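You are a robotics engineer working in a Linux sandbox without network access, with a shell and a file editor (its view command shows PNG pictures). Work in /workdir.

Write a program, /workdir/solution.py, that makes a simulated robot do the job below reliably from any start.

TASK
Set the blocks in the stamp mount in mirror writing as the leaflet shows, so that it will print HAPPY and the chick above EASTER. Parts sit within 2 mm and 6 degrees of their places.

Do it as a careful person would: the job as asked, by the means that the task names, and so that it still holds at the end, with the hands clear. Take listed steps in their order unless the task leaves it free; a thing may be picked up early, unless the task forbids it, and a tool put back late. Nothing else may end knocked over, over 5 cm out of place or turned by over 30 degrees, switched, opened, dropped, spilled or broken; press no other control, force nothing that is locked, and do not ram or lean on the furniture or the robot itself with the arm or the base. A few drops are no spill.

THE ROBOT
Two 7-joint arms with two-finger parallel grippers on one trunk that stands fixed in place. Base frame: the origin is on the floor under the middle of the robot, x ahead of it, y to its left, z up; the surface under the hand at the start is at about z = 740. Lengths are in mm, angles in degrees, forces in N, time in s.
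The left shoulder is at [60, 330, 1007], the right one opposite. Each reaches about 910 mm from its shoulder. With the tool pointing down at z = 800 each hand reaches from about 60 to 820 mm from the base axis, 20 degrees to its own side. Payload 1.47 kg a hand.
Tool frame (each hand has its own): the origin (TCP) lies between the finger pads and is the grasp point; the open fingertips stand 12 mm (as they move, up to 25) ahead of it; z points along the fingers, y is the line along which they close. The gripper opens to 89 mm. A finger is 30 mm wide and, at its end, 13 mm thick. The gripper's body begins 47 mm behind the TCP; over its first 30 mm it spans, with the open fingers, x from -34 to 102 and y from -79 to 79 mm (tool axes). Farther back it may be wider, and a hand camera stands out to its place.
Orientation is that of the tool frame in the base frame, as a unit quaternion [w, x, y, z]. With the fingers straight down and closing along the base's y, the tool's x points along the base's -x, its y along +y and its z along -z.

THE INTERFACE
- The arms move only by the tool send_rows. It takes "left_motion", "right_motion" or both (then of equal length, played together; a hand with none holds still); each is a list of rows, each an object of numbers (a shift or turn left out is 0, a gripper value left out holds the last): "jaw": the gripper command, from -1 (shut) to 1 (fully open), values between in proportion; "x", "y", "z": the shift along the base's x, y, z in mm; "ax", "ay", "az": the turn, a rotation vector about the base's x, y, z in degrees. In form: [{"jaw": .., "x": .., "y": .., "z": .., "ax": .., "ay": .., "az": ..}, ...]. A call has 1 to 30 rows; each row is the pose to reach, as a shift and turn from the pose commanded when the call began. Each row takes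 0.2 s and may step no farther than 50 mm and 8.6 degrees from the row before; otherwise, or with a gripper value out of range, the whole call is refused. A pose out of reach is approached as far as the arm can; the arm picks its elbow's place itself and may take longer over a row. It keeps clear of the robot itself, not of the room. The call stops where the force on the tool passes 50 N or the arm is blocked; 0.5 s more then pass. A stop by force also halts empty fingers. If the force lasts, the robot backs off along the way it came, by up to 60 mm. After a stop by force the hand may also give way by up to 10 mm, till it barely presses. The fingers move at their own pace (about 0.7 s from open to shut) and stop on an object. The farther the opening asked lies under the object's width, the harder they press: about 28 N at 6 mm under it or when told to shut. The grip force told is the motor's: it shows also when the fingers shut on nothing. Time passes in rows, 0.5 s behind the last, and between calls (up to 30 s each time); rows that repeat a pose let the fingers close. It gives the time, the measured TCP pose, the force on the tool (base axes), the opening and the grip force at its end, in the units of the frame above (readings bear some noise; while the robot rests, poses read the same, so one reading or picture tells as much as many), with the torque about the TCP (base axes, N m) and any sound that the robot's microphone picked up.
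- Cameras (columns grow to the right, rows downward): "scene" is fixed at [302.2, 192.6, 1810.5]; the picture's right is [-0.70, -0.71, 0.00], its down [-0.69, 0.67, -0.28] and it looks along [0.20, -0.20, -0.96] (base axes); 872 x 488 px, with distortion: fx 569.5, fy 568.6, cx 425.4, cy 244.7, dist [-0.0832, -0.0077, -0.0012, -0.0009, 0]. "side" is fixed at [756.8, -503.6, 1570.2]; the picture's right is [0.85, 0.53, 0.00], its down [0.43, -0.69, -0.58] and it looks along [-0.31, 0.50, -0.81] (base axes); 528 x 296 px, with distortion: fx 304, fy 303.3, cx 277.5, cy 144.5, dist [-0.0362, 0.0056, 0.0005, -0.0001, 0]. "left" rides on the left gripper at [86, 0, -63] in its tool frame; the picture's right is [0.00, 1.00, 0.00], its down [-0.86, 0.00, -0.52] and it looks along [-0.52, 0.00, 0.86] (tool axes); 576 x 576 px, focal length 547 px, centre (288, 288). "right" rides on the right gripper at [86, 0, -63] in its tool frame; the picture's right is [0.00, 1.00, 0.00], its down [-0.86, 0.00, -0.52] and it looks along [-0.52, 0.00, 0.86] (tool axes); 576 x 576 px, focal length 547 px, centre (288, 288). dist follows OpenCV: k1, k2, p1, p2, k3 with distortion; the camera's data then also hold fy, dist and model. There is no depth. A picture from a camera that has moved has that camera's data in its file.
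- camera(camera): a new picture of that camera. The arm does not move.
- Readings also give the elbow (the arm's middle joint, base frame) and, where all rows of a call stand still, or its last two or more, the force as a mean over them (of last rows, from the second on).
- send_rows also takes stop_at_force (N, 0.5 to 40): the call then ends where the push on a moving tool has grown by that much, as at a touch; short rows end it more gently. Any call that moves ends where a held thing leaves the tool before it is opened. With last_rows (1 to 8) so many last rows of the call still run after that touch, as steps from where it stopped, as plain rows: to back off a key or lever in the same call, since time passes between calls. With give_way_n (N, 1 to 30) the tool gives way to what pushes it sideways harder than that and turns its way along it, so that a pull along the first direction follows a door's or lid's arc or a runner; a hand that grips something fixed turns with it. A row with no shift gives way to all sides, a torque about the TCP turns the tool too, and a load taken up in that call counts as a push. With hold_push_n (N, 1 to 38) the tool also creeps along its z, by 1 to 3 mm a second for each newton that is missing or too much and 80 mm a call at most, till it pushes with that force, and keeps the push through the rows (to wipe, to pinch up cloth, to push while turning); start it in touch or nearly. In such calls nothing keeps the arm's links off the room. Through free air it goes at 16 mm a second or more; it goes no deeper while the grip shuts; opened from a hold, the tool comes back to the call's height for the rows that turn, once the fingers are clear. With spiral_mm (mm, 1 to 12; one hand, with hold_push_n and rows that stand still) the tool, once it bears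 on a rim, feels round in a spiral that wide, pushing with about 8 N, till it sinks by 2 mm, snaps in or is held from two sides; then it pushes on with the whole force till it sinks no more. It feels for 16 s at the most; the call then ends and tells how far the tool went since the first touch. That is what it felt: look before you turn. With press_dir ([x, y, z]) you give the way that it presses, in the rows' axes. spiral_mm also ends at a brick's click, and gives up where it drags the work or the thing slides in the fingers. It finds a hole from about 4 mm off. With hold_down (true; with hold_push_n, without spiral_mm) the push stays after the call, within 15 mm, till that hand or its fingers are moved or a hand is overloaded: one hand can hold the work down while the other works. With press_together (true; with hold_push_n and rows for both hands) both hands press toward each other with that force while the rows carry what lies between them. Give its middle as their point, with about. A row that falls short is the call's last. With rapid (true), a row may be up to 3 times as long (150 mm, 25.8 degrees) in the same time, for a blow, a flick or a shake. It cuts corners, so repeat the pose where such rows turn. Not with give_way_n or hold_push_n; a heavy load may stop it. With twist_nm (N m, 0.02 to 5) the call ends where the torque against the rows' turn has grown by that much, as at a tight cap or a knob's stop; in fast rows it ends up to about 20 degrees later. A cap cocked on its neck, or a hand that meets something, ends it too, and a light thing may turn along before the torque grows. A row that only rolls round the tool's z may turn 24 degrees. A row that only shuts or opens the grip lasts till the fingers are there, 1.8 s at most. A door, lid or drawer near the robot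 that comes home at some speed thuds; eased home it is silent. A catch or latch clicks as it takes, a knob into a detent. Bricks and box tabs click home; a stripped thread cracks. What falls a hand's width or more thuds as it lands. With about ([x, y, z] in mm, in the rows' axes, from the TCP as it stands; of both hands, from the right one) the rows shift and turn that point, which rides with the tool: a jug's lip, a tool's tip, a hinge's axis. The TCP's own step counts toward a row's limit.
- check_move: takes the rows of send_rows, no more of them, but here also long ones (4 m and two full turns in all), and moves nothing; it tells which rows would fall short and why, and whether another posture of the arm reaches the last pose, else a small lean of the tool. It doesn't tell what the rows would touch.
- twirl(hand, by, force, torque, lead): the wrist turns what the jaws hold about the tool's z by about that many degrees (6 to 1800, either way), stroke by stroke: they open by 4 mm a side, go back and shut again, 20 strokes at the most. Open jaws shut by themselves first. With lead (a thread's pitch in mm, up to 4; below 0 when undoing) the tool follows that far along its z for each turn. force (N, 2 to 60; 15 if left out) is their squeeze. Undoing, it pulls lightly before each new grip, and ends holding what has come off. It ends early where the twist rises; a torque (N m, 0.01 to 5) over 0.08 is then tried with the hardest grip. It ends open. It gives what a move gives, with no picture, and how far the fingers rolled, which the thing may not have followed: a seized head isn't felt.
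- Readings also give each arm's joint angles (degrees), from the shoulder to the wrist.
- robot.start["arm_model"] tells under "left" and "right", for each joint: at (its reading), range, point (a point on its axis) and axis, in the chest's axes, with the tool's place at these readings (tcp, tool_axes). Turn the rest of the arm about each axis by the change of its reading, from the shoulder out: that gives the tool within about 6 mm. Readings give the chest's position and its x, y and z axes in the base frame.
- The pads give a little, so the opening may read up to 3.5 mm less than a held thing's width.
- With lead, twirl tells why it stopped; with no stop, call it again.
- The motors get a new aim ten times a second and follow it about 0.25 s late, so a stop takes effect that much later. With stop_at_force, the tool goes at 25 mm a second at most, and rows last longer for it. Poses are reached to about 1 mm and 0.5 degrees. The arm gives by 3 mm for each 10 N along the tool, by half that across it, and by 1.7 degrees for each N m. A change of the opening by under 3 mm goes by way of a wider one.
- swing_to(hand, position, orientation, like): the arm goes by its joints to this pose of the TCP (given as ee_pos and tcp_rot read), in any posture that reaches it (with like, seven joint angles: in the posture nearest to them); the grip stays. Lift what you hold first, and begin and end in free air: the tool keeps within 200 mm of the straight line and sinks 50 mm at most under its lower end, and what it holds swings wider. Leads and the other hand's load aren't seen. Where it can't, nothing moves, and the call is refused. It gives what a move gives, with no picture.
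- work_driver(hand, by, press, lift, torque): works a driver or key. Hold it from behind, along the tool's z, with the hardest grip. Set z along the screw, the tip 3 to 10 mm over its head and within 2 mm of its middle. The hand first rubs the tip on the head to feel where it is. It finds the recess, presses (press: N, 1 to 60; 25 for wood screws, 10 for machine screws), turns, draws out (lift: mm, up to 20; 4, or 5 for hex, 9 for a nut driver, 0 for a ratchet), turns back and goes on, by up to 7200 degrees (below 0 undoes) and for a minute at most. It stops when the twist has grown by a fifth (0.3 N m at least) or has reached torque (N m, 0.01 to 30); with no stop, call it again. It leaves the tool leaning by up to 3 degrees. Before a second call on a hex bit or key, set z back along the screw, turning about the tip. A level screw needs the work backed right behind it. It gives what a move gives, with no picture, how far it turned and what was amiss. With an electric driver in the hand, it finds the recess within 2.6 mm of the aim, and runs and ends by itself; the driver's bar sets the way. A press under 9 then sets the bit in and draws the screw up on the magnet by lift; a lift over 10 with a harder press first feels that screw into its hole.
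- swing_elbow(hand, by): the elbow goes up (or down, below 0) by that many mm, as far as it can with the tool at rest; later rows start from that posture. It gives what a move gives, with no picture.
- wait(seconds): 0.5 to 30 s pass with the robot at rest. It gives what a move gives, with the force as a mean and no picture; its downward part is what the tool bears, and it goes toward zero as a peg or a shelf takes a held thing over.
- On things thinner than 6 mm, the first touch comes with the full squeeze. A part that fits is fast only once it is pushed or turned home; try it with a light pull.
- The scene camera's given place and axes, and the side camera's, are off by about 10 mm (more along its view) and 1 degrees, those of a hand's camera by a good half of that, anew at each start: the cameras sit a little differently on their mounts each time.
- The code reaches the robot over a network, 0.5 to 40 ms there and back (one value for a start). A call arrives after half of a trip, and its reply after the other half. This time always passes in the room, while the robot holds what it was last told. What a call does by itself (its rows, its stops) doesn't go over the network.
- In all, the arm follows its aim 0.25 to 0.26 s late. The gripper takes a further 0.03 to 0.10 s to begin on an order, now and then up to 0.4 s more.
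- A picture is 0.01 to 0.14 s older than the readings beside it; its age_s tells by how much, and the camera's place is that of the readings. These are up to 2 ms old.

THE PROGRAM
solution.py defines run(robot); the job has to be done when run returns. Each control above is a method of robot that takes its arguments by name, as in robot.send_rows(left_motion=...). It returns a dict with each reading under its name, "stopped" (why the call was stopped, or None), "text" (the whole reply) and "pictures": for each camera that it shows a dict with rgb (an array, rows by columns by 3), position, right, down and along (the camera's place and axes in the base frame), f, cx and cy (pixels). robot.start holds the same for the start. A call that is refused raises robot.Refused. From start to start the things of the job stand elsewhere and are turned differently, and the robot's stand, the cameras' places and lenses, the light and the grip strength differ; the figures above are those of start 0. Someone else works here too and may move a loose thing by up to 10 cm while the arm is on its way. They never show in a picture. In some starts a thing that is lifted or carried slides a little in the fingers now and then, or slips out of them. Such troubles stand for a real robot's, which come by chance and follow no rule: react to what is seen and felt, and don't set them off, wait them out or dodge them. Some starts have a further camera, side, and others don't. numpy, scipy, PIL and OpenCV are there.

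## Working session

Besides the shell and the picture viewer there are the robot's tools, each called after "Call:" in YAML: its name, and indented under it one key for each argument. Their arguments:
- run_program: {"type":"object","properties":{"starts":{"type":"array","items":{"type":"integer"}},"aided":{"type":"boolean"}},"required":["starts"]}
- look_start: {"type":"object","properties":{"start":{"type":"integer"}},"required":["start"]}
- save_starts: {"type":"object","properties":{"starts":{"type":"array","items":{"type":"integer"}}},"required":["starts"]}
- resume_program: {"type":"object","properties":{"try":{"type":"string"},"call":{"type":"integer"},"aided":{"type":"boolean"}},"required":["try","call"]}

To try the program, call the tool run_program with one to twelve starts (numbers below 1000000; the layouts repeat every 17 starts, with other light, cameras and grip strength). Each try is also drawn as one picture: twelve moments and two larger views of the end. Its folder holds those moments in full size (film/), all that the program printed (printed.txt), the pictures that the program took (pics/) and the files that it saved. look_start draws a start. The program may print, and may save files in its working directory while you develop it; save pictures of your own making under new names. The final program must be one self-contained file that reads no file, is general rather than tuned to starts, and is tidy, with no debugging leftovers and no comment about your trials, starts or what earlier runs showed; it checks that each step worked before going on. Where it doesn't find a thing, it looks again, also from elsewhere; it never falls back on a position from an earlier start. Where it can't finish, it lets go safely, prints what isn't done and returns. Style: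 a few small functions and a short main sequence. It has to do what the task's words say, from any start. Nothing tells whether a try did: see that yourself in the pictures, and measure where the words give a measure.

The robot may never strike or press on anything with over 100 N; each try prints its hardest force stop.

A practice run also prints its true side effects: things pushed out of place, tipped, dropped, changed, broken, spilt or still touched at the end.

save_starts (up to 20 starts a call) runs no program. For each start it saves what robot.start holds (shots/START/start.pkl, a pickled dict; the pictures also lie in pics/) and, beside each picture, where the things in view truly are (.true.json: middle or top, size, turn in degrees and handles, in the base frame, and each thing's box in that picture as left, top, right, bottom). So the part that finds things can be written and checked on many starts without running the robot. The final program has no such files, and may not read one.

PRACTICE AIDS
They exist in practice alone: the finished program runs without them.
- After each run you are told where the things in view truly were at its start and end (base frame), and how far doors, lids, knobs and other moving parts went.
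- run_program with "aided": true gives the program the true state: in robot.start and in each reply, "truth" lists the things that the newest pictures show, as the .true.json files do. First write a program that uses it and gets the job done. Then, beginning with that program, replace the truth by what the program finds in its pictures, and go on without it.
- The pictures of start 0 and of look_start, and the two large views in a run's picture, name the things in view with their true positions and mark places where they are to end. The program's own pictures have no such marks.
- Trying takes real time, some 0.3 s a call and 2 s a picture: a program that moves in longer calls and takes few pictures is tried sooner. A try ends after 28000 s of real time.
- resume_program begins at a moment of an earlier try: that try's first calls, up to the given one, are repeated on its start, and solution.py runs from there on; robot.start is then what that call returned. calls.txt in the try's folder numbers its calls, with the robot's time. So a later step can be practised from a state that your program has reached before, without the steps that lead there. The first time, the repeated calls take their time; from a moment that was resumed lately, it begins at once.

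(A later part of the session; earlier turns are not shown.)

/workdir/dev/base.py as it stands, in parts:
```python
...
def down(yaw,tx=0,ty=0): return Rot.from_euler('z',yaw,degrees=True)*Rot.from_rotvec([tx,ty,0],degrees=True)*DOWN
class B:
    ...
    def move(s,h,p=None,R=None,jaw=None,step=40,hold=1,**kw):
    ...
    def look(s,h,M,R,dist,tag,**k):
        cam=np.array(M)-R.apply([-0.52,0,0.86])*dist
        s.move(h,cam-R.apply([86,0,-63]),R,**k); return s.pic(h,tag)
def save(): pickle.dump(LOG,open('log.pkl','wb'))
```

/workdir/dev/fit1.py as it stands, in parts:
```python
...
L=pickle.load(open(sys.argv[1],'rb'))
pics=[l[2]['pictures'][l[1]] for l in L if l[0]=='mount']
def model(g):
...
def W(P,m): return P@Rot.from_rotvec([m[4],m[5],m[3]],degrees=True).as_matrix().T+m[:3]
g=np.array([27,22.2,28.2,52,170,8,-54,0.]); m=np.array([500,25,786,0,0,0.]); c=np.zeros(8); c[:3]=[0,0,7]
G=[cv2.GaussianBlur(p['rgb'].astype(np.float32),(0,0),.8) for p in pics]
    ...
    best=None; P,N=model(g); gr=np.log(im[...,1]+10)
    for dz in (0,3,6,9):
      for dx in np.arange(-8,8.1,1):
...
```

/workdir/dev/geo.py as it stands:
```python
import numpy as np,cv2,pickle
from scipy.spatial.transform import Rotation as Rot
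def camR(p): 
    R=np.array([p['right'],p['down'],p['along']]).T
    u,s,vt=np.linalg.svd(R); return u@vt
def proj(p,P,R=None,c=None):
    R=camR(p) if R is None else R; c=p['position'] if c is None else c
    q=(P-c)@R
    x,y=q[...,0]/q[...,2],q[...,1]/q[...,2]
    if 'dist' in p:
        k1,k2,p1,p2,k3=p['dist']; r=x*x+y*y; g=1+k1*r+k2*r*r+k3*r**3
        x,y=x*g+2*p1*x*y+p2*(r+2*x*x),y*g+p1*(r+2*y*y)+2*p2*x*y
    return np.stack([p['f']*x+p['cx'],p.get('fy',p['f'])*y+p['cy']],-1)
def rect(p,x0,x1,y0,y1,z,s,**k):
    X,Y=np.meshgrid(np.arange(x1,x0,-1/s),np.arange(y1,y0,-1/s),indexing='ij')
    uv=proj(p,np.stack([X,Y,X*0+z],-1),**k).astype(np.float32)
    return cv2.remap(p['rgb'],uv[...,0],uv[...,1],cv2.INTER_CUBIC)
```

```bash
cd /workdir; head -26 runs/003_start0/printed.txt | sed 's/stop None gap 88.7//' | cut -c1-125; python3 -c "
import cv2,numpy as np,pickle
L=pickle.load(open('runs/003_start0/log.pkl','rb'))
ims=[l[2]['pictures'][l[1]]['rgb'][...,::-1] for l in L]
cv2.imwrite(f'v/a.png',np.vstack([np.hstack(ims[i:i+3]) for i in (0,3)]))
"
```

```text
left -> [ 350.  420. 1050.] err [-0.7 -1.8  0.6] rot err [-0.11  0.    0.11] stop None gap 88.9 F [0.0, 0.1, -0.8] t 2.0 J [3
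right -> [474. -42. 860.] err [-0.6 -1.7  0. ] rot err [ 0.24  0.08 -0.08]  F [0.3, 0.3, 0.5] t 5.1 J [79.8, 20.1, -48.0, 117
right -> [474. -42. 860.] err [-0.7 -1.8  0.2] rot err [ 0.24  0.08 -0.08]  F [-0.1, 0.0, 0.1] t 6.2 J [79.8, 20.0, -48.1, 11
right -> [474. -42. 860.] err [-0.7 -1.8  0.2] rot err [ 0.24  0.08 -0.08]  F [0.5, 0.5, -0.3] t 7.3 J [79.8, 20.0, -48.1, 11
right -> [474.3 -42.  860. ] err [-1.  -1.8  0.2] rot err [ 0.24  0.08 -0.08]  F [-0.8, 0.2, -0.9] t 8.2 J [79.8, 20.0, -48.1
right -> [474.6 -42.  860. ] err [-1.3 -1.8  0.2] rot err [ 0.24  0.08 -0.08]  F [-0.5, 0.4, -0.2] t 9.1 J [79.8, 20.0, -48.1
right -> [474.9 -42.  860. ] err [-0.8 -0.5  0.3] rot err [ 0.16  0.   -0.  ]  F [-0.1, -0.4, 0.5] t 10.0 J [79.6, 20.3, -47.
right -> [475.2 -42.  860. ] err [ 0.1 -0.6  0.2] rot err [ 0.24  0.08 -0.08]  F [-0.3, -0.6, 0.1] t 10.9 J [79.4, 20.5, -47.
right -> [474.9 -42.  860. ] err [ 0.2 -0.6  0.2] rot err [ 0.24  0.08 -0.08]  F [0.5, -0.3, -0.4] t 11.8 J [79.5, 20.4, -47.
right -> [474.6 -42.  860. ] err [ 0.5 -0.6  0.2] rot err [ 0.16  0.   -0.08]  F [-0.2, -0.4, 0.9] t 12.7 J [79.5, 20.4, -47.
right -> [474.3 -42.  860. ] err [ 0.8 -0.6  0.2] rot err [ 0.24  0.08 -0.08]  F [-0.2, -0.3, 0.1] t 13.6 J [79.5, 20.4, -47.
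right -> [474. -42. 860.] err [0.3 0.2 0.1] rot err [ 0.24  0.08 -0.  ]  F [0.2, -0.5, 0.4] t 14.5 J [79.6, 20.4, -47.8, 117.
right -> [474.  -41.5 860. ] err [ 0.3 -0.3  0.1] rot err [ 0.16  0.   -0.08]  F [-0.6, -0.4, -0.2] t 15.4 J [79.6, 20.4, -47
right -> [474. -41. 860.] err [ 0.3 -0.8  0.1] rot err [ 0.16  0.   -0.08]  F [-0.5, -0.7, -0.2] t 16.3 J [79.6, 20.4, -47.8,
right -> [474.  -40.5 860. ] err [ 0.3 -0.1  0.1] rot err [ 0.16  0.   -0.08]  F [0.2, 0.4, -0.1] t 17.2 J [79.5, 20.5, -47.6
right -> [474. -41. 860.] err [ 0.3 -0.9  0.2] rot err [ 0.16  0.   -0.08]  F [-0.6, -0.8, -0.2] t 18.1 J [79.5, 20.4, -47.7,
right -> [474.  -41.5 860. ] err [ 0.2 -0.3  0.2] rot err [ 0.16  0.   -0.08]  F [-0.1, -0.6, -1.3] t 19.1 J [79.5, 20.4, -47
right -> [474. -42. 860.] err [ 0.4  0.2 -1. ] rot err [ 0.24  0.08 -0.08]  F [0.0, -0.5, 0.0] t 19.9 J [79.4, 20.5, -47.6, 1
right -> [474. -42. 855.] err [ 0.7 -0.6 -0.4] rot err [ 0.24  0.08 -0.08]  F [-0.2, -1.2, 0.1] t 20.9 J [79.0, 20.9, -47.2, 
right -> [474. -42. 850.] err [-0.2 -0.1  0.4] rot err [ 0.24  0.08 -0.08]  F [0.2, 0.1, 0.2] t 21.8 J [78.8, 21.3, -46.8, 11
right -> [474. -42. 845.] err [0.1 0.  0.9] rot err [ 0.16  0.   -0.08]  F [-0.4, 0.1, 0.5] t 22.6 J [78.4, 21.8, -46.4, 118.
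right -> [474. -42. 840.] err [-0.6 -0.5  0.6] rot err [ 0.24  0.08 -0.  ]  F [0.5, -0.3, 0.1] t 23.6 J [78.1, 22.3, -45.9, 1
right -> [474. -42. 845.] err [ 0.1 -1.5 -0.2] rot err [ 0.16  0.   -0.08]  F [0.3, 0.4, 0.3] t 24.5 J [78.2, 21.8, -46.2, 11
right -> [474. -42. 850.] err [ 0.1 -1.4  0.1] rot err [ 0.24  0.08 -0.08]  F [-0.9, -0.1, 1.0] t 25.4 J [78.4, 21.1, -46.5, 
right -> [474. -42. 845.] err [ 0.8 -1.4  0.2] rot err [ 0.16  0.   -0.  ]  F [0.1, 0.0, -0.5] t 26.3 J [78.0, 21.7, -46.0, 1
right -> [474. -42. 840.] err [ 0.7 -1.   0.2] rot err [ 0.24  0.08 -0.  ]  F [0.2, 0.1, -0.8] t 27.2 J [77.5, 22.3, -45.5, 1
```

View /workdir/v/a.png

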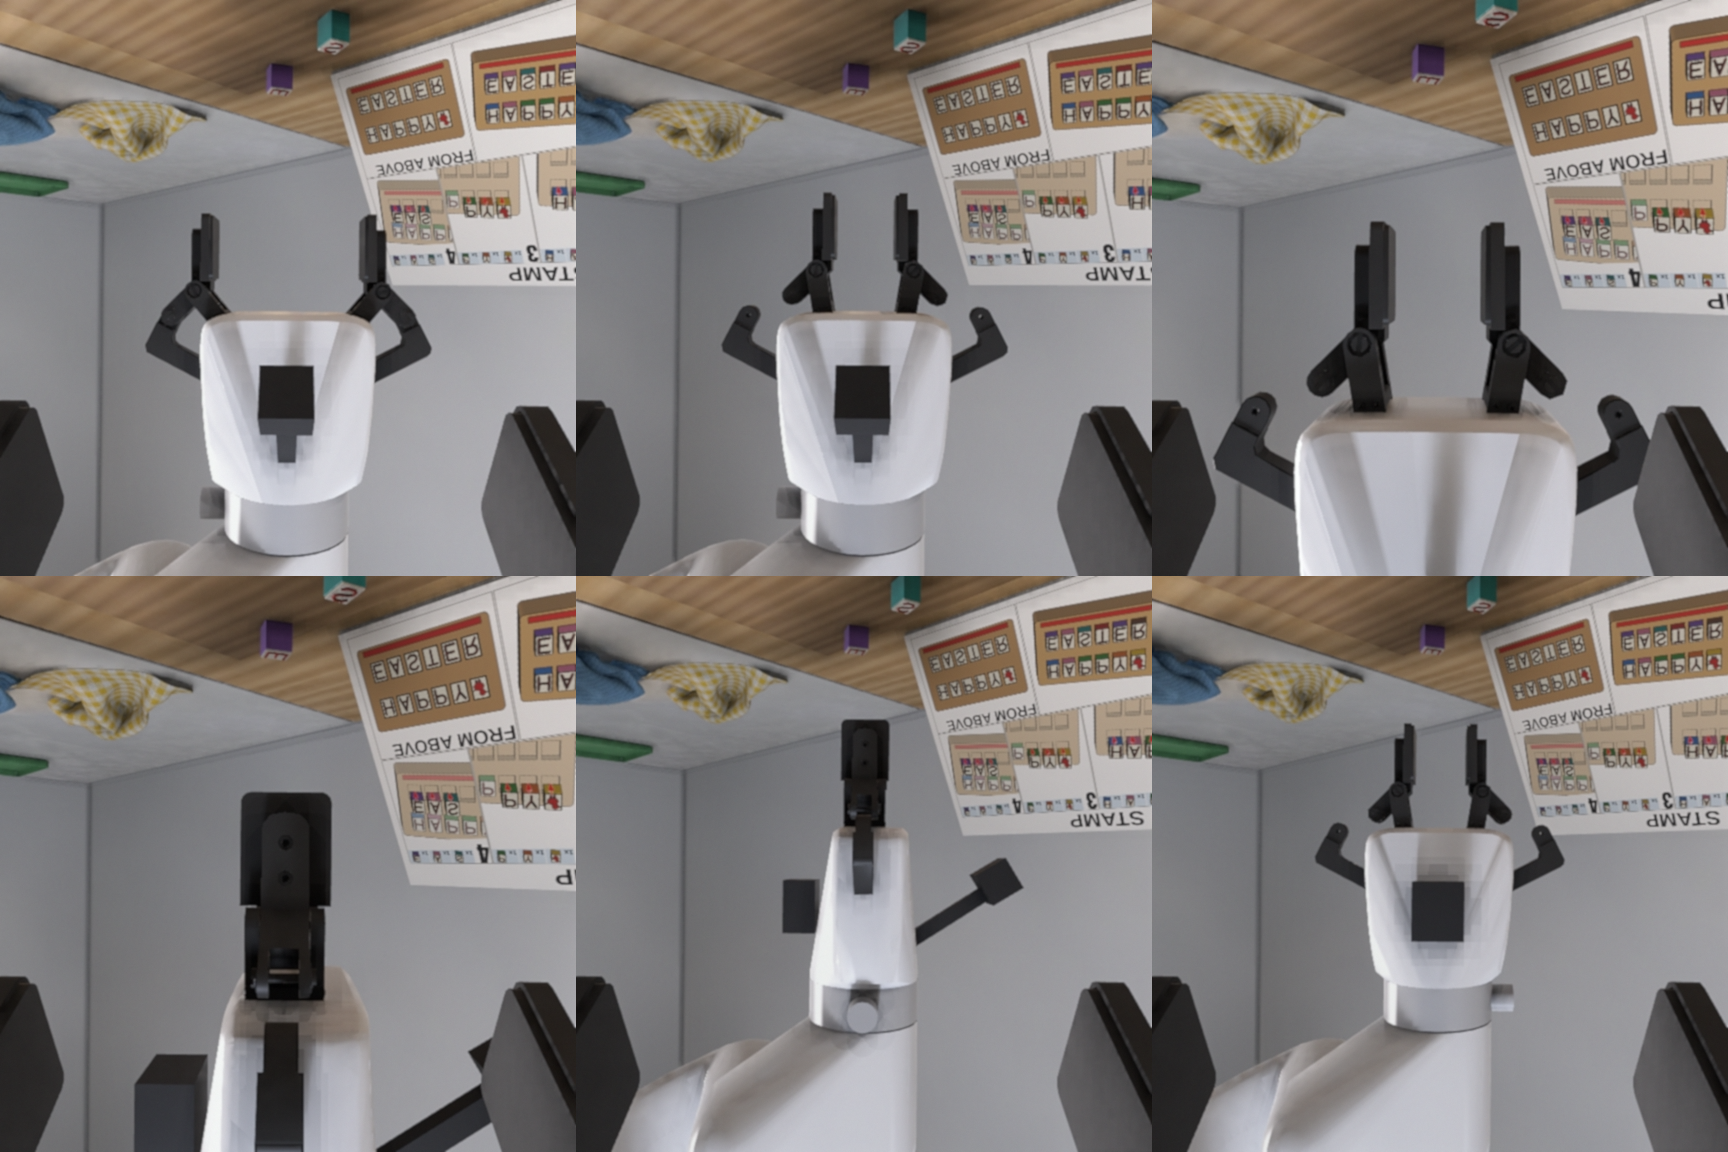

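```bash
cd /workdir; cat dev/base.py > solution.py; cat >> solution.py <<'E'
def run(robot):
    b=B(robot)
    T=[t for t in robot.start['truth'] if 'block' in t['name']]
    print(len(T))
    b.move('left',[350,420,1050])
    M=[500,25,786]
    b.look('right',M,down(0),200,'mount')
    b.look('right',M,down(-90),200,'mount')
    b.look('right',M,down(-90,0,25),200,'mount')
    b.look('right',M,down(-180),200,'mount')
    b.look('right',M,down(-180,0,25),200,'mount')
    pos={'H':(649,40),'Y':(601,39),'chick':(540,-102),'S':(618,-172),'E':(346,-100),'T':(394,68),'P':(382,21),'A':(501,224),'R':(692,216)}
    for k in ('T','P','E','chick','S','Y','H','A'):
        P=[*pos[k],770 if k=='E' else 778]
        b.look('right',P,down(-180,0,28),170,'g'+k)
        b.look('right',P,down(-180,0,28),140,'g'+k)
    b.move('right',[450,-100,950],down(-90))
    for k in ('A','T','P','E','chick','S','Y','H'):
        P=[*pos[k],770 if k=='E' else 778]
        b.look('right',P,down(-20 if k in 'AH' else -90),170,'g'+k)
    b.move('right',[450,-100,950],down(-90))
    b.move('right',[350,-400,1000])
    b.move('left',[450,250,1000],down(90))
    b.look('left',M,down(90),200,'lmount')
    b.look('left',M,down(0),200,'lmount')
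    b.look('left',M,down(90,0,25),200,'lmount')
    b.look('left',M,down(180),200,'lmount')
    b.look('left',M,down(180,0,25),200,'lmount')
    P=[*pos['R'],778]
    b.look('left',P,down(180,0,28),170,'gR')
    b.look('left',P,down(180,0,28),140,'gR')
    b.look('left',P,down(90),170,'gR')
    save()
E
```

```text
(no output)
```

Call:
run_program:
  starts: [0]
  aided: true

```text
start 0: the program ran to its end; ended at 78 s after 79 calls; force stops 0; side effects: none; picture: runs/004_start0/film.png
truly, at the start (base frame, mm): letter block middle [649.0, 40.0, 764.0], turned 15.0 degrees; letter block middle [651.0, 197.0, 764.0], turned -146.0 degrees; letter block middle [382.0, 21.0, 764.0], turned 82.0 degrees; letter block middle [603.0, 363.0, 764.0], turned -49.0 degrees; letter block middle [601.0, 39.0, 764.0], turned -28.0 degrees; chick picture block middle [540.0, -102.0, 764.0], turned -92.0 degrees; letter block middle [346.0, -100.0, 756.0], turned 169.0 degrees; letter block middle [501.0, 224.0, 764.0], turned -60.0 degrees; letter block middle [618.0, -172.0, 764.0], turned 17.0 degrees; letter block middle [394.0, 68.0, 764.0], turned 51.0 degrees; letter block middle [665.0, -297.0, 764.0], turned 117.0 degrees; letter block middle [692.0, 216.0, 764.0], turned -4.0 degrees; stamp mount middle [500.0, 25.0, 767.0], turned -90.0 degrees; stamp parts board middle [530.0, 25.0, 748.0], turned -90.0 degrees
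truly, at the end (base frame, mm): letter block middle [649.0, 40.0, 764.0], turned 15.0 degrees; letter block middle [651.0, 197.0, 764.0], turned -146.0 degrees; letter block middle [382.0, 21.0, 764.0], turned 82.0 degrees; letter block middle [603.0, 363.0, 764.0], turned -49.0 degrees; letter block middle [601.0, 39.0, 764.0], turned -28.0 degrees; chick picture block middle [540.0, -102.0, 764.0], turned -92.0 degrees; letter block middle [346.0, -100.0, 756.0], turned 169.0 degrees; letter block middle [501.0, 224.0, 764.0], turned -60.0 degrees; letter block middle [618.0, -172.0, 764.0], turned 17.0 degrees; letter block middle [394.0, 68.0, 764.0], turned 51.0 degrees; letter block middle [665.0, -297.0, 764.0], turned 117.0 degrees; letter block middle [692.0, 216.0, 764.0], turned -4.0 degrees; stamp parts board middle [530.0, 25.0, 748.0], turned -90.0 degrees; stamp mount middle [500.0, 25.0, 767.0], turned -90.0 degrees; stamp leaflet middle [837.0, -68.0, 873.0], turned -93.0 degrees; blue t-shirt middle [461.0, -688.0, 763.0]
 -0.4] t 46.3 J [155.3, -31.8, -122.5, 109.2, -32.1, 56.9, -42.6] []
right -> [ 618.  -169.6  861.2] err [ 1.7 -2.4  0. ] rot err [ 0.    0.   -0.16] stop None gap 88.7 F [-0.7, 0.3, -0.3] t 47.6 J [154.3, -39.5, -127.7, 96.2, -34.7, 62.0, -52.6] []
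right -> [601.   41.4 861.2] err [ 0.8 -2.6  0.7] rot err [ 0.  0. -0.] stop None gap 88.7 F [-0.3, 0.0, -0.6] t 49.6 J [175.3, -76.2, -92.8, 68.2, -76.1, 92.6, -26.5] []
right -> [646.7  40.8 861.2] err [-41.5  -4.1   1.5] rot err [ -0.14  -0.1  -66.51] stop None gap 88.7 F [0.2, -0.5, 1.1] t 50.3 J [175.5, -76.1, -92.8, 67.4, -76.1, 92.8, -30.6] []
right -> [ 450. -100.  950.] err [-43.9  -3.9  -0.7] rot err [  0.    -0.17 -66.46] stop None gap 88.7 F [-0.1, -0.4, -0.7] t 52.8 J [128.6, -64.6, -69.3, 125.0, -57.8, 91.0, 55.0] []
right -> [ 350. -400. 1000.] err [-42.1  -4.1   0.3] rot err [  0.    -0.17 -66.46] stop None gap 88.7 F [-1.0, -0.6, 0.1] t 55.3 J [79.5, -93.9, -41.7, 140.7, -51.3, 121.6, 26.1] []
left -> [ 450.  250. 1000.] err [-0.4 -0.2  1.1] rot err [0.24 0.08 0.16] stop None gap 88.9 F [0.2, -0.2, -0.1] t 58.4 J [27.3, -15.4, -14.1, 126.7, -4.1, 68.4, -74.6] []
left -> [500.   7. 895.] err [-1.7 -2.5  1.8] rot err [0.24 0.08 0.08] stop None gap 88.9 F [0.5, -0.1, -0.2] t 60.7 J [37.8, 18.4, -1.4, 105.1, 0.4, 56.7, -53.6] []
left -> [482.  25. 895.] err [ 0.9 -0.1 -0.2] rot err [ 0.23 -0.23  0.11] stop None gap 88.9 F [-0.4, 0.0, -0.3] t 63.8 J [28.5, 14.2, 8.0, 111.6, -2.7, 54.3, -142.2] []
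left -> [500.   54.8 892.4] err [-1.  -0.1 -0.4] rot err [ 0.17  0.14 -0.11] stop None gap 88.9 F [0.3, 0.0, -0.7] t 67.0 J [21.8, 8.7, 3.6, 123.6, 33.9, 42.0, -89.2] []
left -> [518.  25. 895.] err [ 0.7  0.4 -0.2] rot err [0.   0.23 0.11] stop None gap 88.9 F [-0.8, -0.7, -0.7] t 70.1 J [42.8, 19.7, -10.4, 104.0, 4.3, 56.8, 30.8] []
left -> [470.2  25.  892.4] err [ 0.8  1.9 -0.6] rot err [ 0.14  0.04 -0.09] stop None gap 88.9 F [0.5, -0.1, 0.8] t 71.6 J [54.4, 3.8, -14.7, 132.5, -32.9, 28.2, 66.7] []
left -> [655.1 216.  852.6] err [-2.1  0.3 -2.4] rot err [0.08 0.23 0.14] stop None gap 88.9 F [-0.5, -0.2, -0.2] t 73.9 J [21.4, 21.6, -10.8, 121.5, -10.8, 10.2, 22.6] []
left -> [653.4 216.  822.5] err [-2.1 -0.3 -0.1] rot err [0.08 0.23 0.14] stop None gap 88.9 F [0.1, 0.2, -0.3] t 74.8 J [22.0, 25.0, -11.5, 122.0, -11.1, 6.3, 23.6] []
left -> [692.  213.6 861.2] err [-0.5  1.  -0.6] rot err [-0.08  0.08  0.  ] stop None gap 88.9 F [0.8, 0.5, -0.2] t 77.9 J [-5.5, 41.8, 22.8, 77.8, -16.7, 63.7, -70.6] []
```

```bash
cd /workdir; grep '^right' runs/004_start0/printed.txt | sed -E 's/rot err.*t ([0-9.]+) J/J/' | cut -c1-170 | head -33;  cat > dev/glyphview.py <<'E'
import sys; sys.path.append('dev')
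from geo import *
L=pickle.load(open('runs/004_start0/log.pkl','rb'))
pos={'H':(649,40,15),'Y':(601,39,-28),'chick':(540,-102,-92),'S':(618,-172,17),'E':(346,-100,169),'T':(394,68,51),'P':(382,21,82),'A':(501,224,-60),'R':(692,216,-4)}
ims=[]
for k in pos:
    l=[l for l in L if l[0]=='g'+k][1]
    ims.append(l[2]['pictures'][l[1]]['rgb'][168:408,168:408,::-1])
ims.append(ims[0]*0)
cv2.imwrite('v/a.png',cv2.resize(np.vstack([np.hstack(ims[:5]),np.hstack(ims[5:])]),None,fx=1.5,fy=1.5,interpolation=cv2.INTER_CUBIC))
E
python3 dev/glyphview.py
```

```text
right -> [482.  25. 895.] err [-2.   1.5 -2.6] J [79.6, 26.4, -45.5, 103.6, 21.6, 59.2, -154.2] []
right -> [500.  43. 895.] err [0.  0.1 0.3] J [86.6, 39.4, -59.9, 95.1, 36.5, 67.3, -72.3] []
right -> [500.   -4.8 892.4] err [-0.4 -0.2 -0.2] J [81.4, 21.4, -55.9, 117.0, 54.1, 51.0, -96.4] []
right -> [518.  25. 895.] err [0.1 0.2 0. ] J [88.7, 48.1, -70.3, 93.1, 46.7, 73.3, 10.0] []
right -> [470.2  25.  892.4] err [-0.8 -1.3 -0.9] J [121.8, 50.5, -83.5, 122.7, 51.7, 40.8, 12.4] []
right -> [357.1  68.  852.6] err [-1.3  1.4  0.6] J [139.8, 45.9, -79.2, 132.4, 39.3, 30.4, 36.5] []
right -> [355.4  68.  822.5] err [-0.1  1.4  0.3] J [135.7, 46.5, -72.9, 132.8, 41.9, 26.1, 36.1] []
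right -> [345.1  21.  852.6] err [-0.3  1.1  1.2] J [148.6, 43.7, -85.9, 142.2, 41.1, 27.4, 33.0] []
right -> [343.4  21.  822.5] err [0.8 0.9 1.6] J [143.4, 43.2, -78.2, 142.5, 43.7, 22.5, 32.8] []
right -> [ 309.1 -100.   844.6] err [0.4 2.7 4. ] J [175.0, 44.6, -105.9, 165.6, 46.6, 23.2, 25.5] []
right -> [ 307.4 -100.   814.5] err [0.7 1.6 2.1] J [167.9, 37.2, -95.5, 166.2, 49.4, 13.4, 26.1] []
right -> [ 503.1 -102.   852.6] err [1.8 2.2 3.2] J [108.8, 25.8, -73.5, 140.0, 33.6, 11.8, 10.0] []
right -> [ 501.4 -102.   822.5] err [2.5 2.  1.3] J [97.9, 26.4, -60.8, 140.1, 36.6, 6.4, 8.3] []
right -> [ 581.1 -172.   852.6] err [2.  2.  1.4] J [76.3, 23.1, -54.3, 131.9, 33.9, 10.4, -3.7] []
right -> [ 579.4 -172.   822.5] err [1.2 1.4 0.3] J [67.3, 25.2, -43.6, 132.1, 38.9, 5.4, -7.6] []
right -> [564.1  39.  852.6] err [0.8 1.  1.3] J [91.3, 43.1, -56.5, 109.6, 32.6, 26.3, 22.2] []
right -> [562.4  39.  822.5] err [ 0.1  1.  -1.6] J [88.7, 45.4, -52.2, 110.2, 34.8, 22.4, 21.7] []
right -> [612.1  40.  852.6] err [ 0.3  1.9 -0.6] J [81.2, 47.1, -51.7, 99.7, 32.6, 28.9, 20.5] []
right -> [610.4  40.  822.5] err [-0.5  1.3  0.5] J [80.6, 49.9, -50.0, 100.3, 36.1, 26.1, 18.9] []
right -> [464.1 224.  852.6] err [-0.2 -0.8 -1.9] J [100.2, 57.4, -57.2, 85.5, 29.1, 43.8, 46.2] []
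right -> [462.4 224.  822.5] err [-0.9 -2.5 -1.1] J [99.7, 59.2, -55.2, 86.8, 30.1, 40.5, 46.6] []
right -> [ 450. -100.  950.] err [-2.4 -0.8  1.1] J [89.1, -5.0, -57.2, 122.7, -4.9, 60.1, -55.7] []
right -> [498.7 224.8 861.2] err [0.1 2.3 2.7] J [61.8, 63.4, -28.0, 39.8, 25.0, 80.5, -115.8] []
right -> [394.   70.4 861.2] err [0.2 0.3 0.6] J [97.9, 26.4, -52.7, 112.6, 25.9, 53.7, -57.5] []
right -> [382.   23.4 861.2] err [-0.6 -1.5  0.1] J [104.6, 17.6, -59.3, 123.7, 20.1, 48.9, -56.9] []
right -> [346.  -97.6 853.2] err [0.6 0.  0.2] J [101.9, -18.8, -63.4, 146.2, -24.1, 44.9, -32.6] []
right -> [540.  -99.6 861.2] err [1.1 0.2 1. ] J [155.3, -31.8, -122.5, 109.2, -32.1, 56.9, -42.6] []
right -> [ 618.  -169.6  861.2] err [ 1.7 -2.4  0. ] J [154.3, -39.5, -127.7, 96.2, -34.7, 62.0, -52.6] []
right -> [601.   41.4 861.2] err [ 0.8 -2.6  0.7] J [175.3, -76.2, -92.8, 68.2, -76.1, 92.6, -26.5] []
right -> [646.7  40.8 861.2] err [-41.5  -4.1   1.5] J [175.5, -76.1, -92.8, 67.4, -76.1, 92.8, -30.6] []
right -> [ 450. -100.  950.] err [-43.9  -3.9  -0.7] J [128.6, -64.6, -69.3, 125.0, -57.8, 91.0, 55.0] []
right -> [ 350. -400. 1000.] err [-42.1  -4.1   0.3] J [79.5, -93.9, -41.7, 140.7, -51.3, 121.6, 26.1] []
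```

View /workdir/v/a.png

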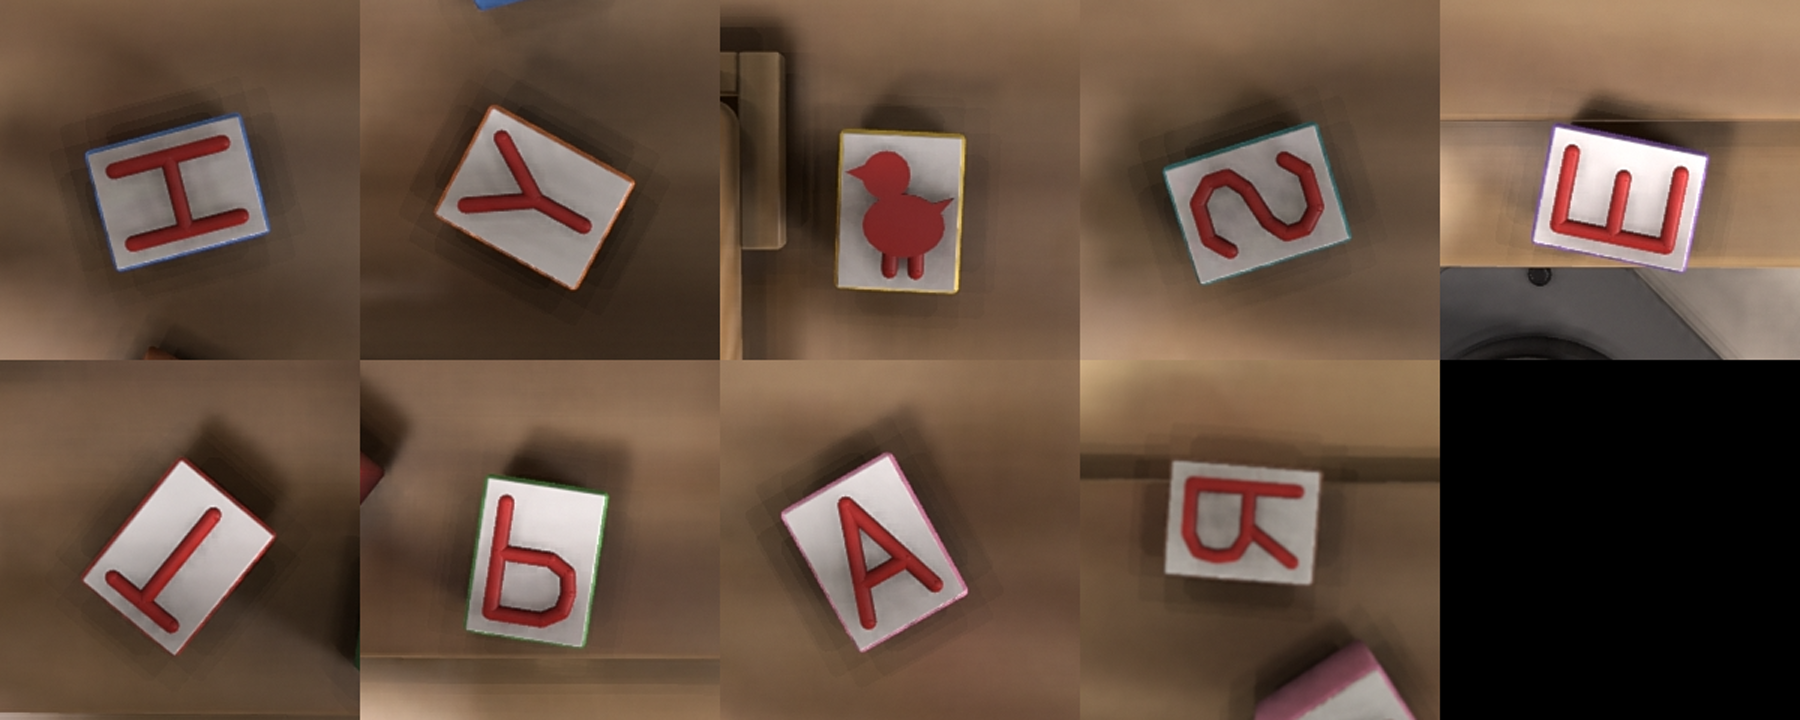

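```bash
cd /workdir; sed -e "s/if l\[0\]=='mount'/if l[0]==sys.argv[2]/" -e 's/g=np.array(\[27,22.2,28.2,52,170,8,-54,0.\])/g=np.array([27,22,28,52,170,8,-53.5,0.])/' -e 's/for dz in (0,3,6,9)/for dz in (-6,-3,0,3,6,9)/' dev/fit1.py > dev/fit2.py; python3 dev/fit2.py runs/004_start0/log.pkl mount | tail -8;  python3 dev/fit2.py runs/004_start0/log.pkl lmount | tail -8
```

```text
[ 21.943  27.964  52.042 170.282   8.026 -53.447   0.403  -0.003]
[0.128 0.119 0.155 0.178 0.161]
[  3.502  -2.27    5.966   0.286  -0.758  -0.054 500.86   25.187 786.309   0.172   0.063  -0.012]
[[ 0.142  0.079  0.528 -0.017  0.022  0.037]
 [-0.018  0.149 -0.035 -0.015 -0.011  0.007]
 [-0.299  0.011 -0.143  0.007 -0.022 -0.004]
 [ 0.089 -0.069 -0.055 -0.004  0.084 -0.022]
 [ 0.087 -0.17  -0.295  0.029 -0.073 -0.018]]
[ 21.66   27.723  52.051 169.943   7.806 -53.422   0.427  -0.005]
[0.149 0.128 0.16  0.17  0.137]
[  4.68    1.344  -2.951   0.206  -0.675  -0.338 501.42   24.178 785.732   0.136   0.066  -0.211]
[[ 0.088  0.06   0.336 -0.056 -0.035  0.022]
 [-0.075  0.056  0.087 -0.001  0.023  0.035]
 [-0.023 -0.108 -0.161  0.069  0.003  0.038]
 [ 0.051 -0.04  -0.126 -0.025  0.02  -0.006]
 [-0.042  0.032 -0.136  0.013 -0.011 -0.09 ]]
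```

```bash
cd /workdir; cat > dev/glyphview.py <<'E'
import sys; sys.path.append('dev')
from geo import *
L=pickle.load(open('runs/004_start0/log.pkl','rb'))
pos={'H':(649,40,15),'Y':(601,39,-28),'chick':(540,-102,-92),'S':(618,-172,17),'E':(346,-100,169),'T':(394,68,51),'P':(382,21,82),'A':(501,224,-60),'R':(692,216,-4)}
C={'right':[3.502,-2.27,5.966,0.286,-0.758,-0.054],'left':[4.68,1.344,-2.951,0.206,-0.675,-0.338]}
ims=[]
S=14
for k in pos:
    l=[l for l in L if l[0]=='g'+k][1]
    p=dict(l[2]['pictures'][l[1]]); c=np.array(C[l[1]]); R=camR(p); o=p['position']+R@c[:3]; R=R@Rot.from_rotvec(c[3:],degrees=True).as_matrix()
    p['f']*=1.004; p['cx']-=.5; p['cy']-=.5
    x,y,yaw=pos[k]; z=770.3 if k=='E' else 778.3
    for it in range(3):
        V,U=np.meshgrid(-(np.arange(32*S)+.5)/S+16,(np.arange(26*S)+.5)/S-13,indexing='ij')
        Q=Rot.from_euler('z',yaw,degrees=True).as_matrix()
        P=np.stack([U,V,U*0],-1)@Q.T+[x,y,z]
        uv=proj(p,P,R,o).astype(np.float32); im=cv2.remap(p['rgb'],uv[...,0],uv[...,1],cv2.INTER_CUBIC)
        w=im.min(2); m=((w>0.72*np.percentile(w,75))&(im.max(2)-w<0.2*im.max(2))).astype(np.uint8)
        cs=max(cv2.findContours(m,0,1)[0],key=cv2.contourArea); (a,b),(w_,h_),an=cv2.minAreaRect(cs)
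        an=(an+45)%90-45
        d=Q@[(a+.5)/S-13,16-(b+.5)/S,0]; x+=d[0];y+=d[1];yaw-=an
    print(k,round(x,1),round(y,1),round(yaw,1),w_/S,h_/S)
    im=im[...,::-1].copy(); ov=im.copy()
    for u in range(-12,13,2): cv2.line(ov,(int((u+13)*S),0),(int((u+13)*S),999),(0,0,0) if u%10 else (255,0,0))
    for u in range(-14,15,2): cv2.line(ov,(0,int((16-u)*S)),(999,int((16-u)*S)),(0,0,0) if u%10 else (255,0,0))
    np.save(f'dev/face_{k}.npy',im)
    ims.append(cv2.addWeighted(im,.7,ov,.3,0))
ims.append(ims[3][::-1,::-1]//2+ims[3]//2)
cv2.imwrite('v/a.png',np.vstack([np.hstack(ims[:5]),np.hstack(ims[5:])]))
E
python3 dev/glyphview.py
```

```text
H 649.3 40.1 14.7 25.642852783203125 19.642852783203125
Y 601.0 39.1 -28.4 25.285709926060267 19.35713849748884
chick 539.8 -102.0 -92.5 25.35713849748884 19.214281354631698
S 618.1 -172.1 17.6 19.970077514648438 26.092208862304688
E 346.3 -99.8 169.0 25.785714285714285 19.642857142857142
T 393.9 67.7 51.0 19.499995640345983 25.35713849748884
P 382.1 21.0 81.7 19.714281354631698 25.642852783203125
A 500.9 223.9 -60.6 25.5 19.571428571428573
R 692.6 214.8 -4.0 25.785709926060267 19.785709926060267
```

View /workdir/v/a.png

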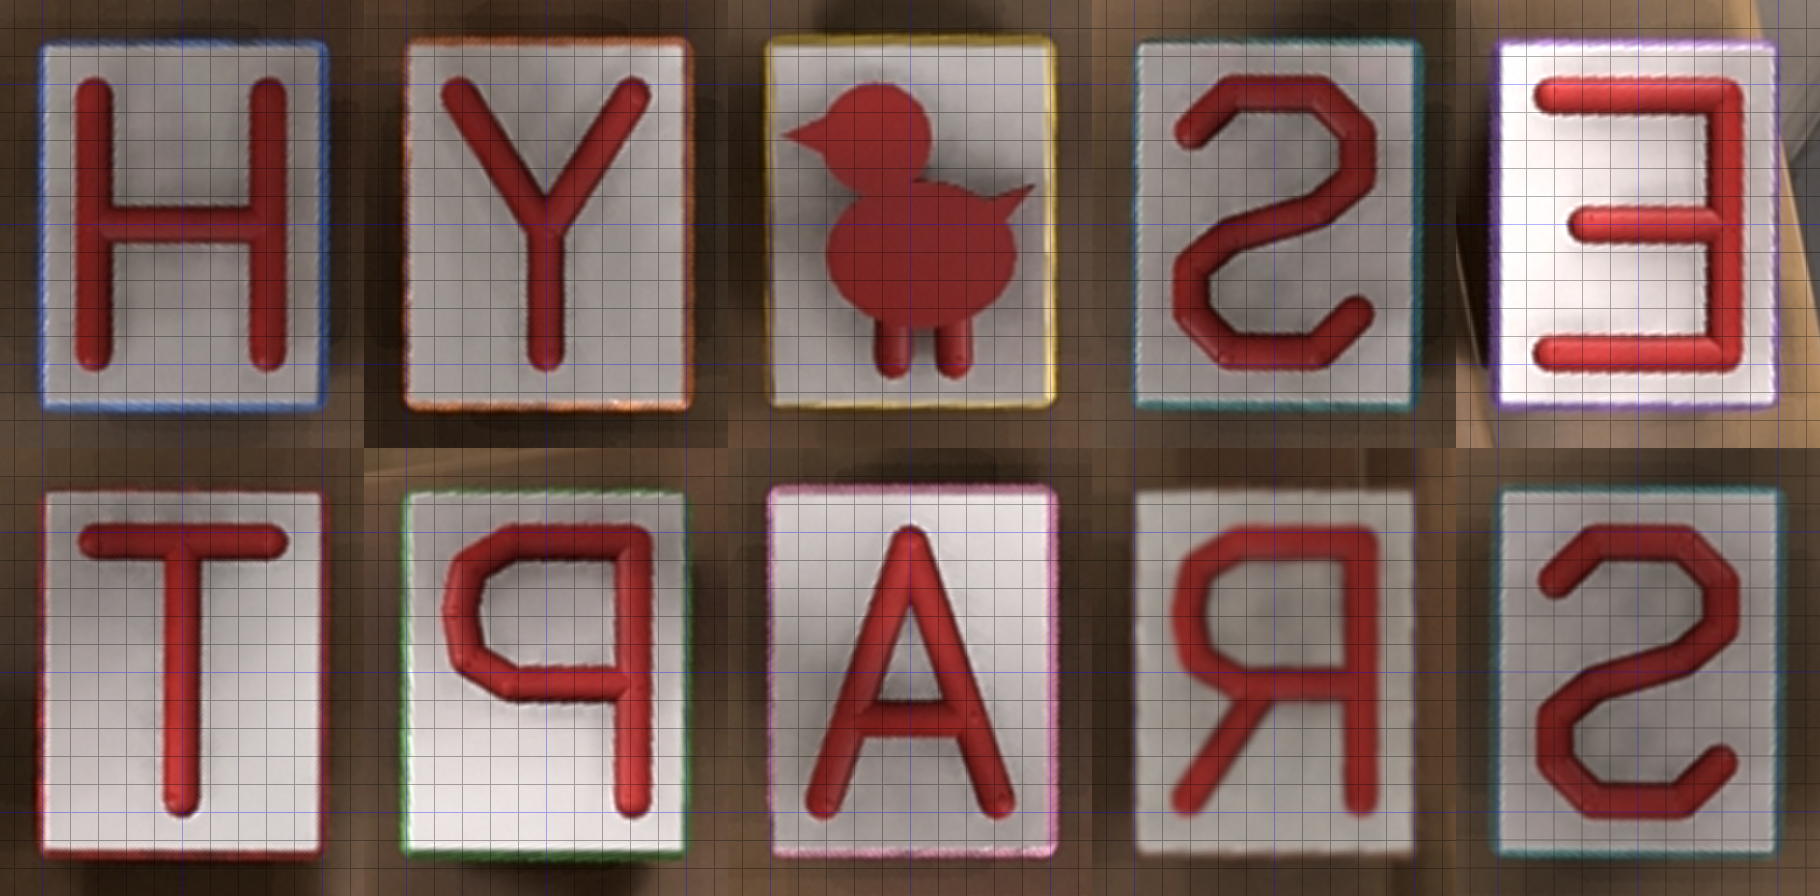

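```bash
cd /workdir; cat > dev/chk.py <<'E'
import sys; sys.path.append('dev')
from geo import *
np.set_printoptions(precision=2,suppress=True,linewidth=150)
L=pickle.load(open('runs/004_start0/log.pkl','rb'))
for l in L[:16]+L[-8:]:
    h=l[1]; p=l[2]['pictures'][h]; s=l[3]; q=s[h+'_tcp_rot']; R=Rot.from_quat([*q[1:],q[0]])
    print(h,R.inv().apply(p['position']-s[h+'_ee_pos']), Rot.from_matrix(R.as_matrix().T@camR(p)).as_euler('zyx',degrees=True),p['age_s'])
for s in (1,2,3):
    d=pickle.load(open(f'shots/{s}/start.pkl','rb'))
    for h in ('left','right'):
        p=d['pictures'][h]; q=d[h+'_tcp_rot']; R=Rot.from_quat([*q[1:],q[0]])
        print(s,h,R.inv().apply(p['position']-d[h+'_ee_pos']), Rot.from_matrix(R.as_matrix().T@camR(p)).as_euler('zyx',degrees=True),p['age_s'])
E
python3 dev/chk.py
```

```text
right [ 86.1   -0.63 -63.5 ] [ 89.94 -31.16  -0.18] 0.046
right [ 85.9   -0.22 -63.5 ] [ 89.97 -31.03  -0.06] 0.036
right [ 86.04  -0.17 -63.17] [ 90.07 -31.06  -0.  ] 0.052
right [ 86.13   0.21 -63.43] [ 89.95 -31.17   0.13] 0.029
right [ 86.18   0.26 -63.35] [ 89.99 -31.06   0.03] 0.022
right [ 86.15   0.17 -63.37] [ 90.08 -31.1    0.13] 0.03
right [ 86.05   0.57 -63.19] [ 90.02 -31.17   0.08] 0.03
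right [ 86.1    0.51 -63.28] [ 90.05 -31.17   0.06] 0.022
right [ 86.33   0.27 -63.28] [ 90.08 -31.16   0.09] 0.045
right [ 86.28   0.51 -63.41] [ 90.02 -31.15   0.07] 0.029
right [ 86.1    0.17 -63.28] [ 90.06 -31.15   0.1 ] 0.019
right [ 86.15   0.47 -63.37] [ 90.06 -31.17   0.13] 0.046
right [ 86.04   0.7  -63.74] [ 90.   -31.06   0.13] 0.047
right [ 86.17   0.64 -63.79] [ 90.11 -31.1    0.17] 0.039
right [ 86.26   0.4  -63.52] [ 90.   -31.06   0.12] 0.04
right [ 85.9    0.74 -63.72] [ 90.11 -31.15   0.14] 0.029
left [ 87.13  -0.79 -63.47] [ 89.98 -31.13   0.  ] 0.036
left [ 85.85  -1.28 -63.35] [ 90.03 -31.09   0.01] 0.035
left [ 87.33  -0.58 -62.29] [ 89.97 -31.21   0.02] 0.022
left [ 86.65   0.97 -62.85] [ 89.98 -31.08   0.04] 0.022
left [ 86.24   1.4  -63.  ] [ 90.11 -31.01   0.12] 0.035
left [ 86.31   1.27 -62.83] [ 90.04 -31.02   0.09] 0.015
left [ 86.67   1.47 -63.31] [ 90.01 -31.02   0.12] 0.015
left [ 87.49  -0.41 -62.98] [ 89.99 -31.24  -0.  ] 0.015
1 left [ 86.67   1.6  -63.37] [ 90.07 -31.05   0.11] 0.048
1 right [ 86.2   0.3 -63.5] [ 90.08 -31.1    0.07] 0.024
2 left [ 85.3  -0.8 -63. ] [ 90.02 -31.11   0.09] 0.103
2 right [ 86.1  -0.4 -63.3] [ 90.02 -31.1    0.05] 0.109
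3 left [ 85.1    0.57 -63.  ] [ 90.   -31.15  -0.06] 0.036
3 right [ 85.9  -0.1 -63.3] [ 89.92 -31.18  -0.07] 0.032
```

```bash
cd /workdir; sed -e "s/^pics=.*/pics=[dict(l[2]['pictures'][l[1]]) for l in L if l[0]==sys.argv[2]]\nfor p,l in zip(pics,[l for l in L if l[0]==sys.argv[2]]): p['position']=np.array(l[3][l[1]+'_ee_pos'])+camR(p)@np.array([[0,1,0],[-.8557,0,-.5175],[-.5175,0,.8557]])@[86.1,0,-63.3]/" dev/fit2.py > dev/fit3.py;  python3 dev/fit3.py runs/004_start0/log.pkl mount | tail -6;  python3 dev/fit3.py runs/004_start0/log.pkl lmount | tail -6; cat >> dev/chk.py <<'E'
print()
for l in L:
    h=l[1]; p=l[2]['pictures'][h]; s=l[3]
    print(h,s[h+'_ee_pos'],p['position']-camR(p)@np.array([[0,1,0],[-.8557,0,-.5175],[-.5175,0,.8557]])@[86.1,0,-63.3]-s[h+'_ee_pos'])
E
python3 dev/chk.py | tail -37 | awk 'NR%2==1'
```

```text
[  3.325  -2.594   6.557   0.286  -0.74   -0.103 500.898  25.392 785.761   0.169   0.062   0.043]
[[ 0.083  0.151  0.312 -0.022  0.018  0.038]
 [-0.029  0.036 -0.031 -0.007 -0.016  0.006]
 [-0.219 -0.089  0.148  0.005 -0.015 -0.007]
 [ 0.061 -0.068 -0.216 -0.002  0.091 -0.013]
 [ 0.104 -0.03  -0.213  0.025 -0.077 -0.023]]
[  4.488   1.196  -2.855   0.207  -0.667  -0.345 500.984  25.356 785.866   0.127   0.069  -0.199]
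[[-0.091 -0.153 -0.019 -0.071 -0.046  0.024]
 [ 0.093  0.016 -0.127  0.013  0.017  0.035]
 [ 0.006  0.036 -0.017  0.064  0.003  0.041]
 [-0.049 -0.107  0.184 -0.02   0.018 -0.005]
 [ 0.042  0.208 -0.02   0.015  0.008 -0.095]]
right [480.0, 26.5, 892.4] [-0.   -0.38  0.19]
right [499.6, -5.0, 892.2] [-0.22  0.17 -0.24]
right [469.4, 23.7, 891.5] [ 0.21 -0.24 -0.01]
right [355.3, 69.4, 822.8] [ 0.01 -0.47 -0.11]
right [344.2, 21.9, 824.1] [ 0.22 -0.11  0.08]
right [308.1, -98.4, 816.6] [ 0.03 -0.01 -0.02]
right [503.9, -100.0, 823.8] [-0.09 -0.55  0.28]
right [580.6, -170.6, 822.8] [ 0.2  -0.27  0.18]
right [562.5, 40.0, 820.9] [ 0.07 -0.26  0.3 ]
right [609.9, 41.3, 823.0] [ 0.17 -0.08  0.2 ]
right [461.5, 221.5, 821.4] [ 0.08 -0.18 -0.01]
right [394.2, 70.7, 861.8] [-0.17 -0.11 -0.08]
right [346.6, -97.6, 853.4] [-0.11  0.02 -0.2 ]
right [619.7, -172.0, 861.2] [ 0.05 -0.27  0.12]
right [605.2, 36.7, 862.7] [-0.21 -0.08  0.12]
left [482.9, 24.9, 894.8] [ 0.18 -1.3  -0.06]
left [518.7, 25.4, 894.8] [ 0.63 -0.95 -0.58]
left [653.0, 216.3, 850.2] [ 0.64 -1.14 -0.44]
left [691.5, 214.6, 860.6] [ 0.4  -1.31 -0.21]
```

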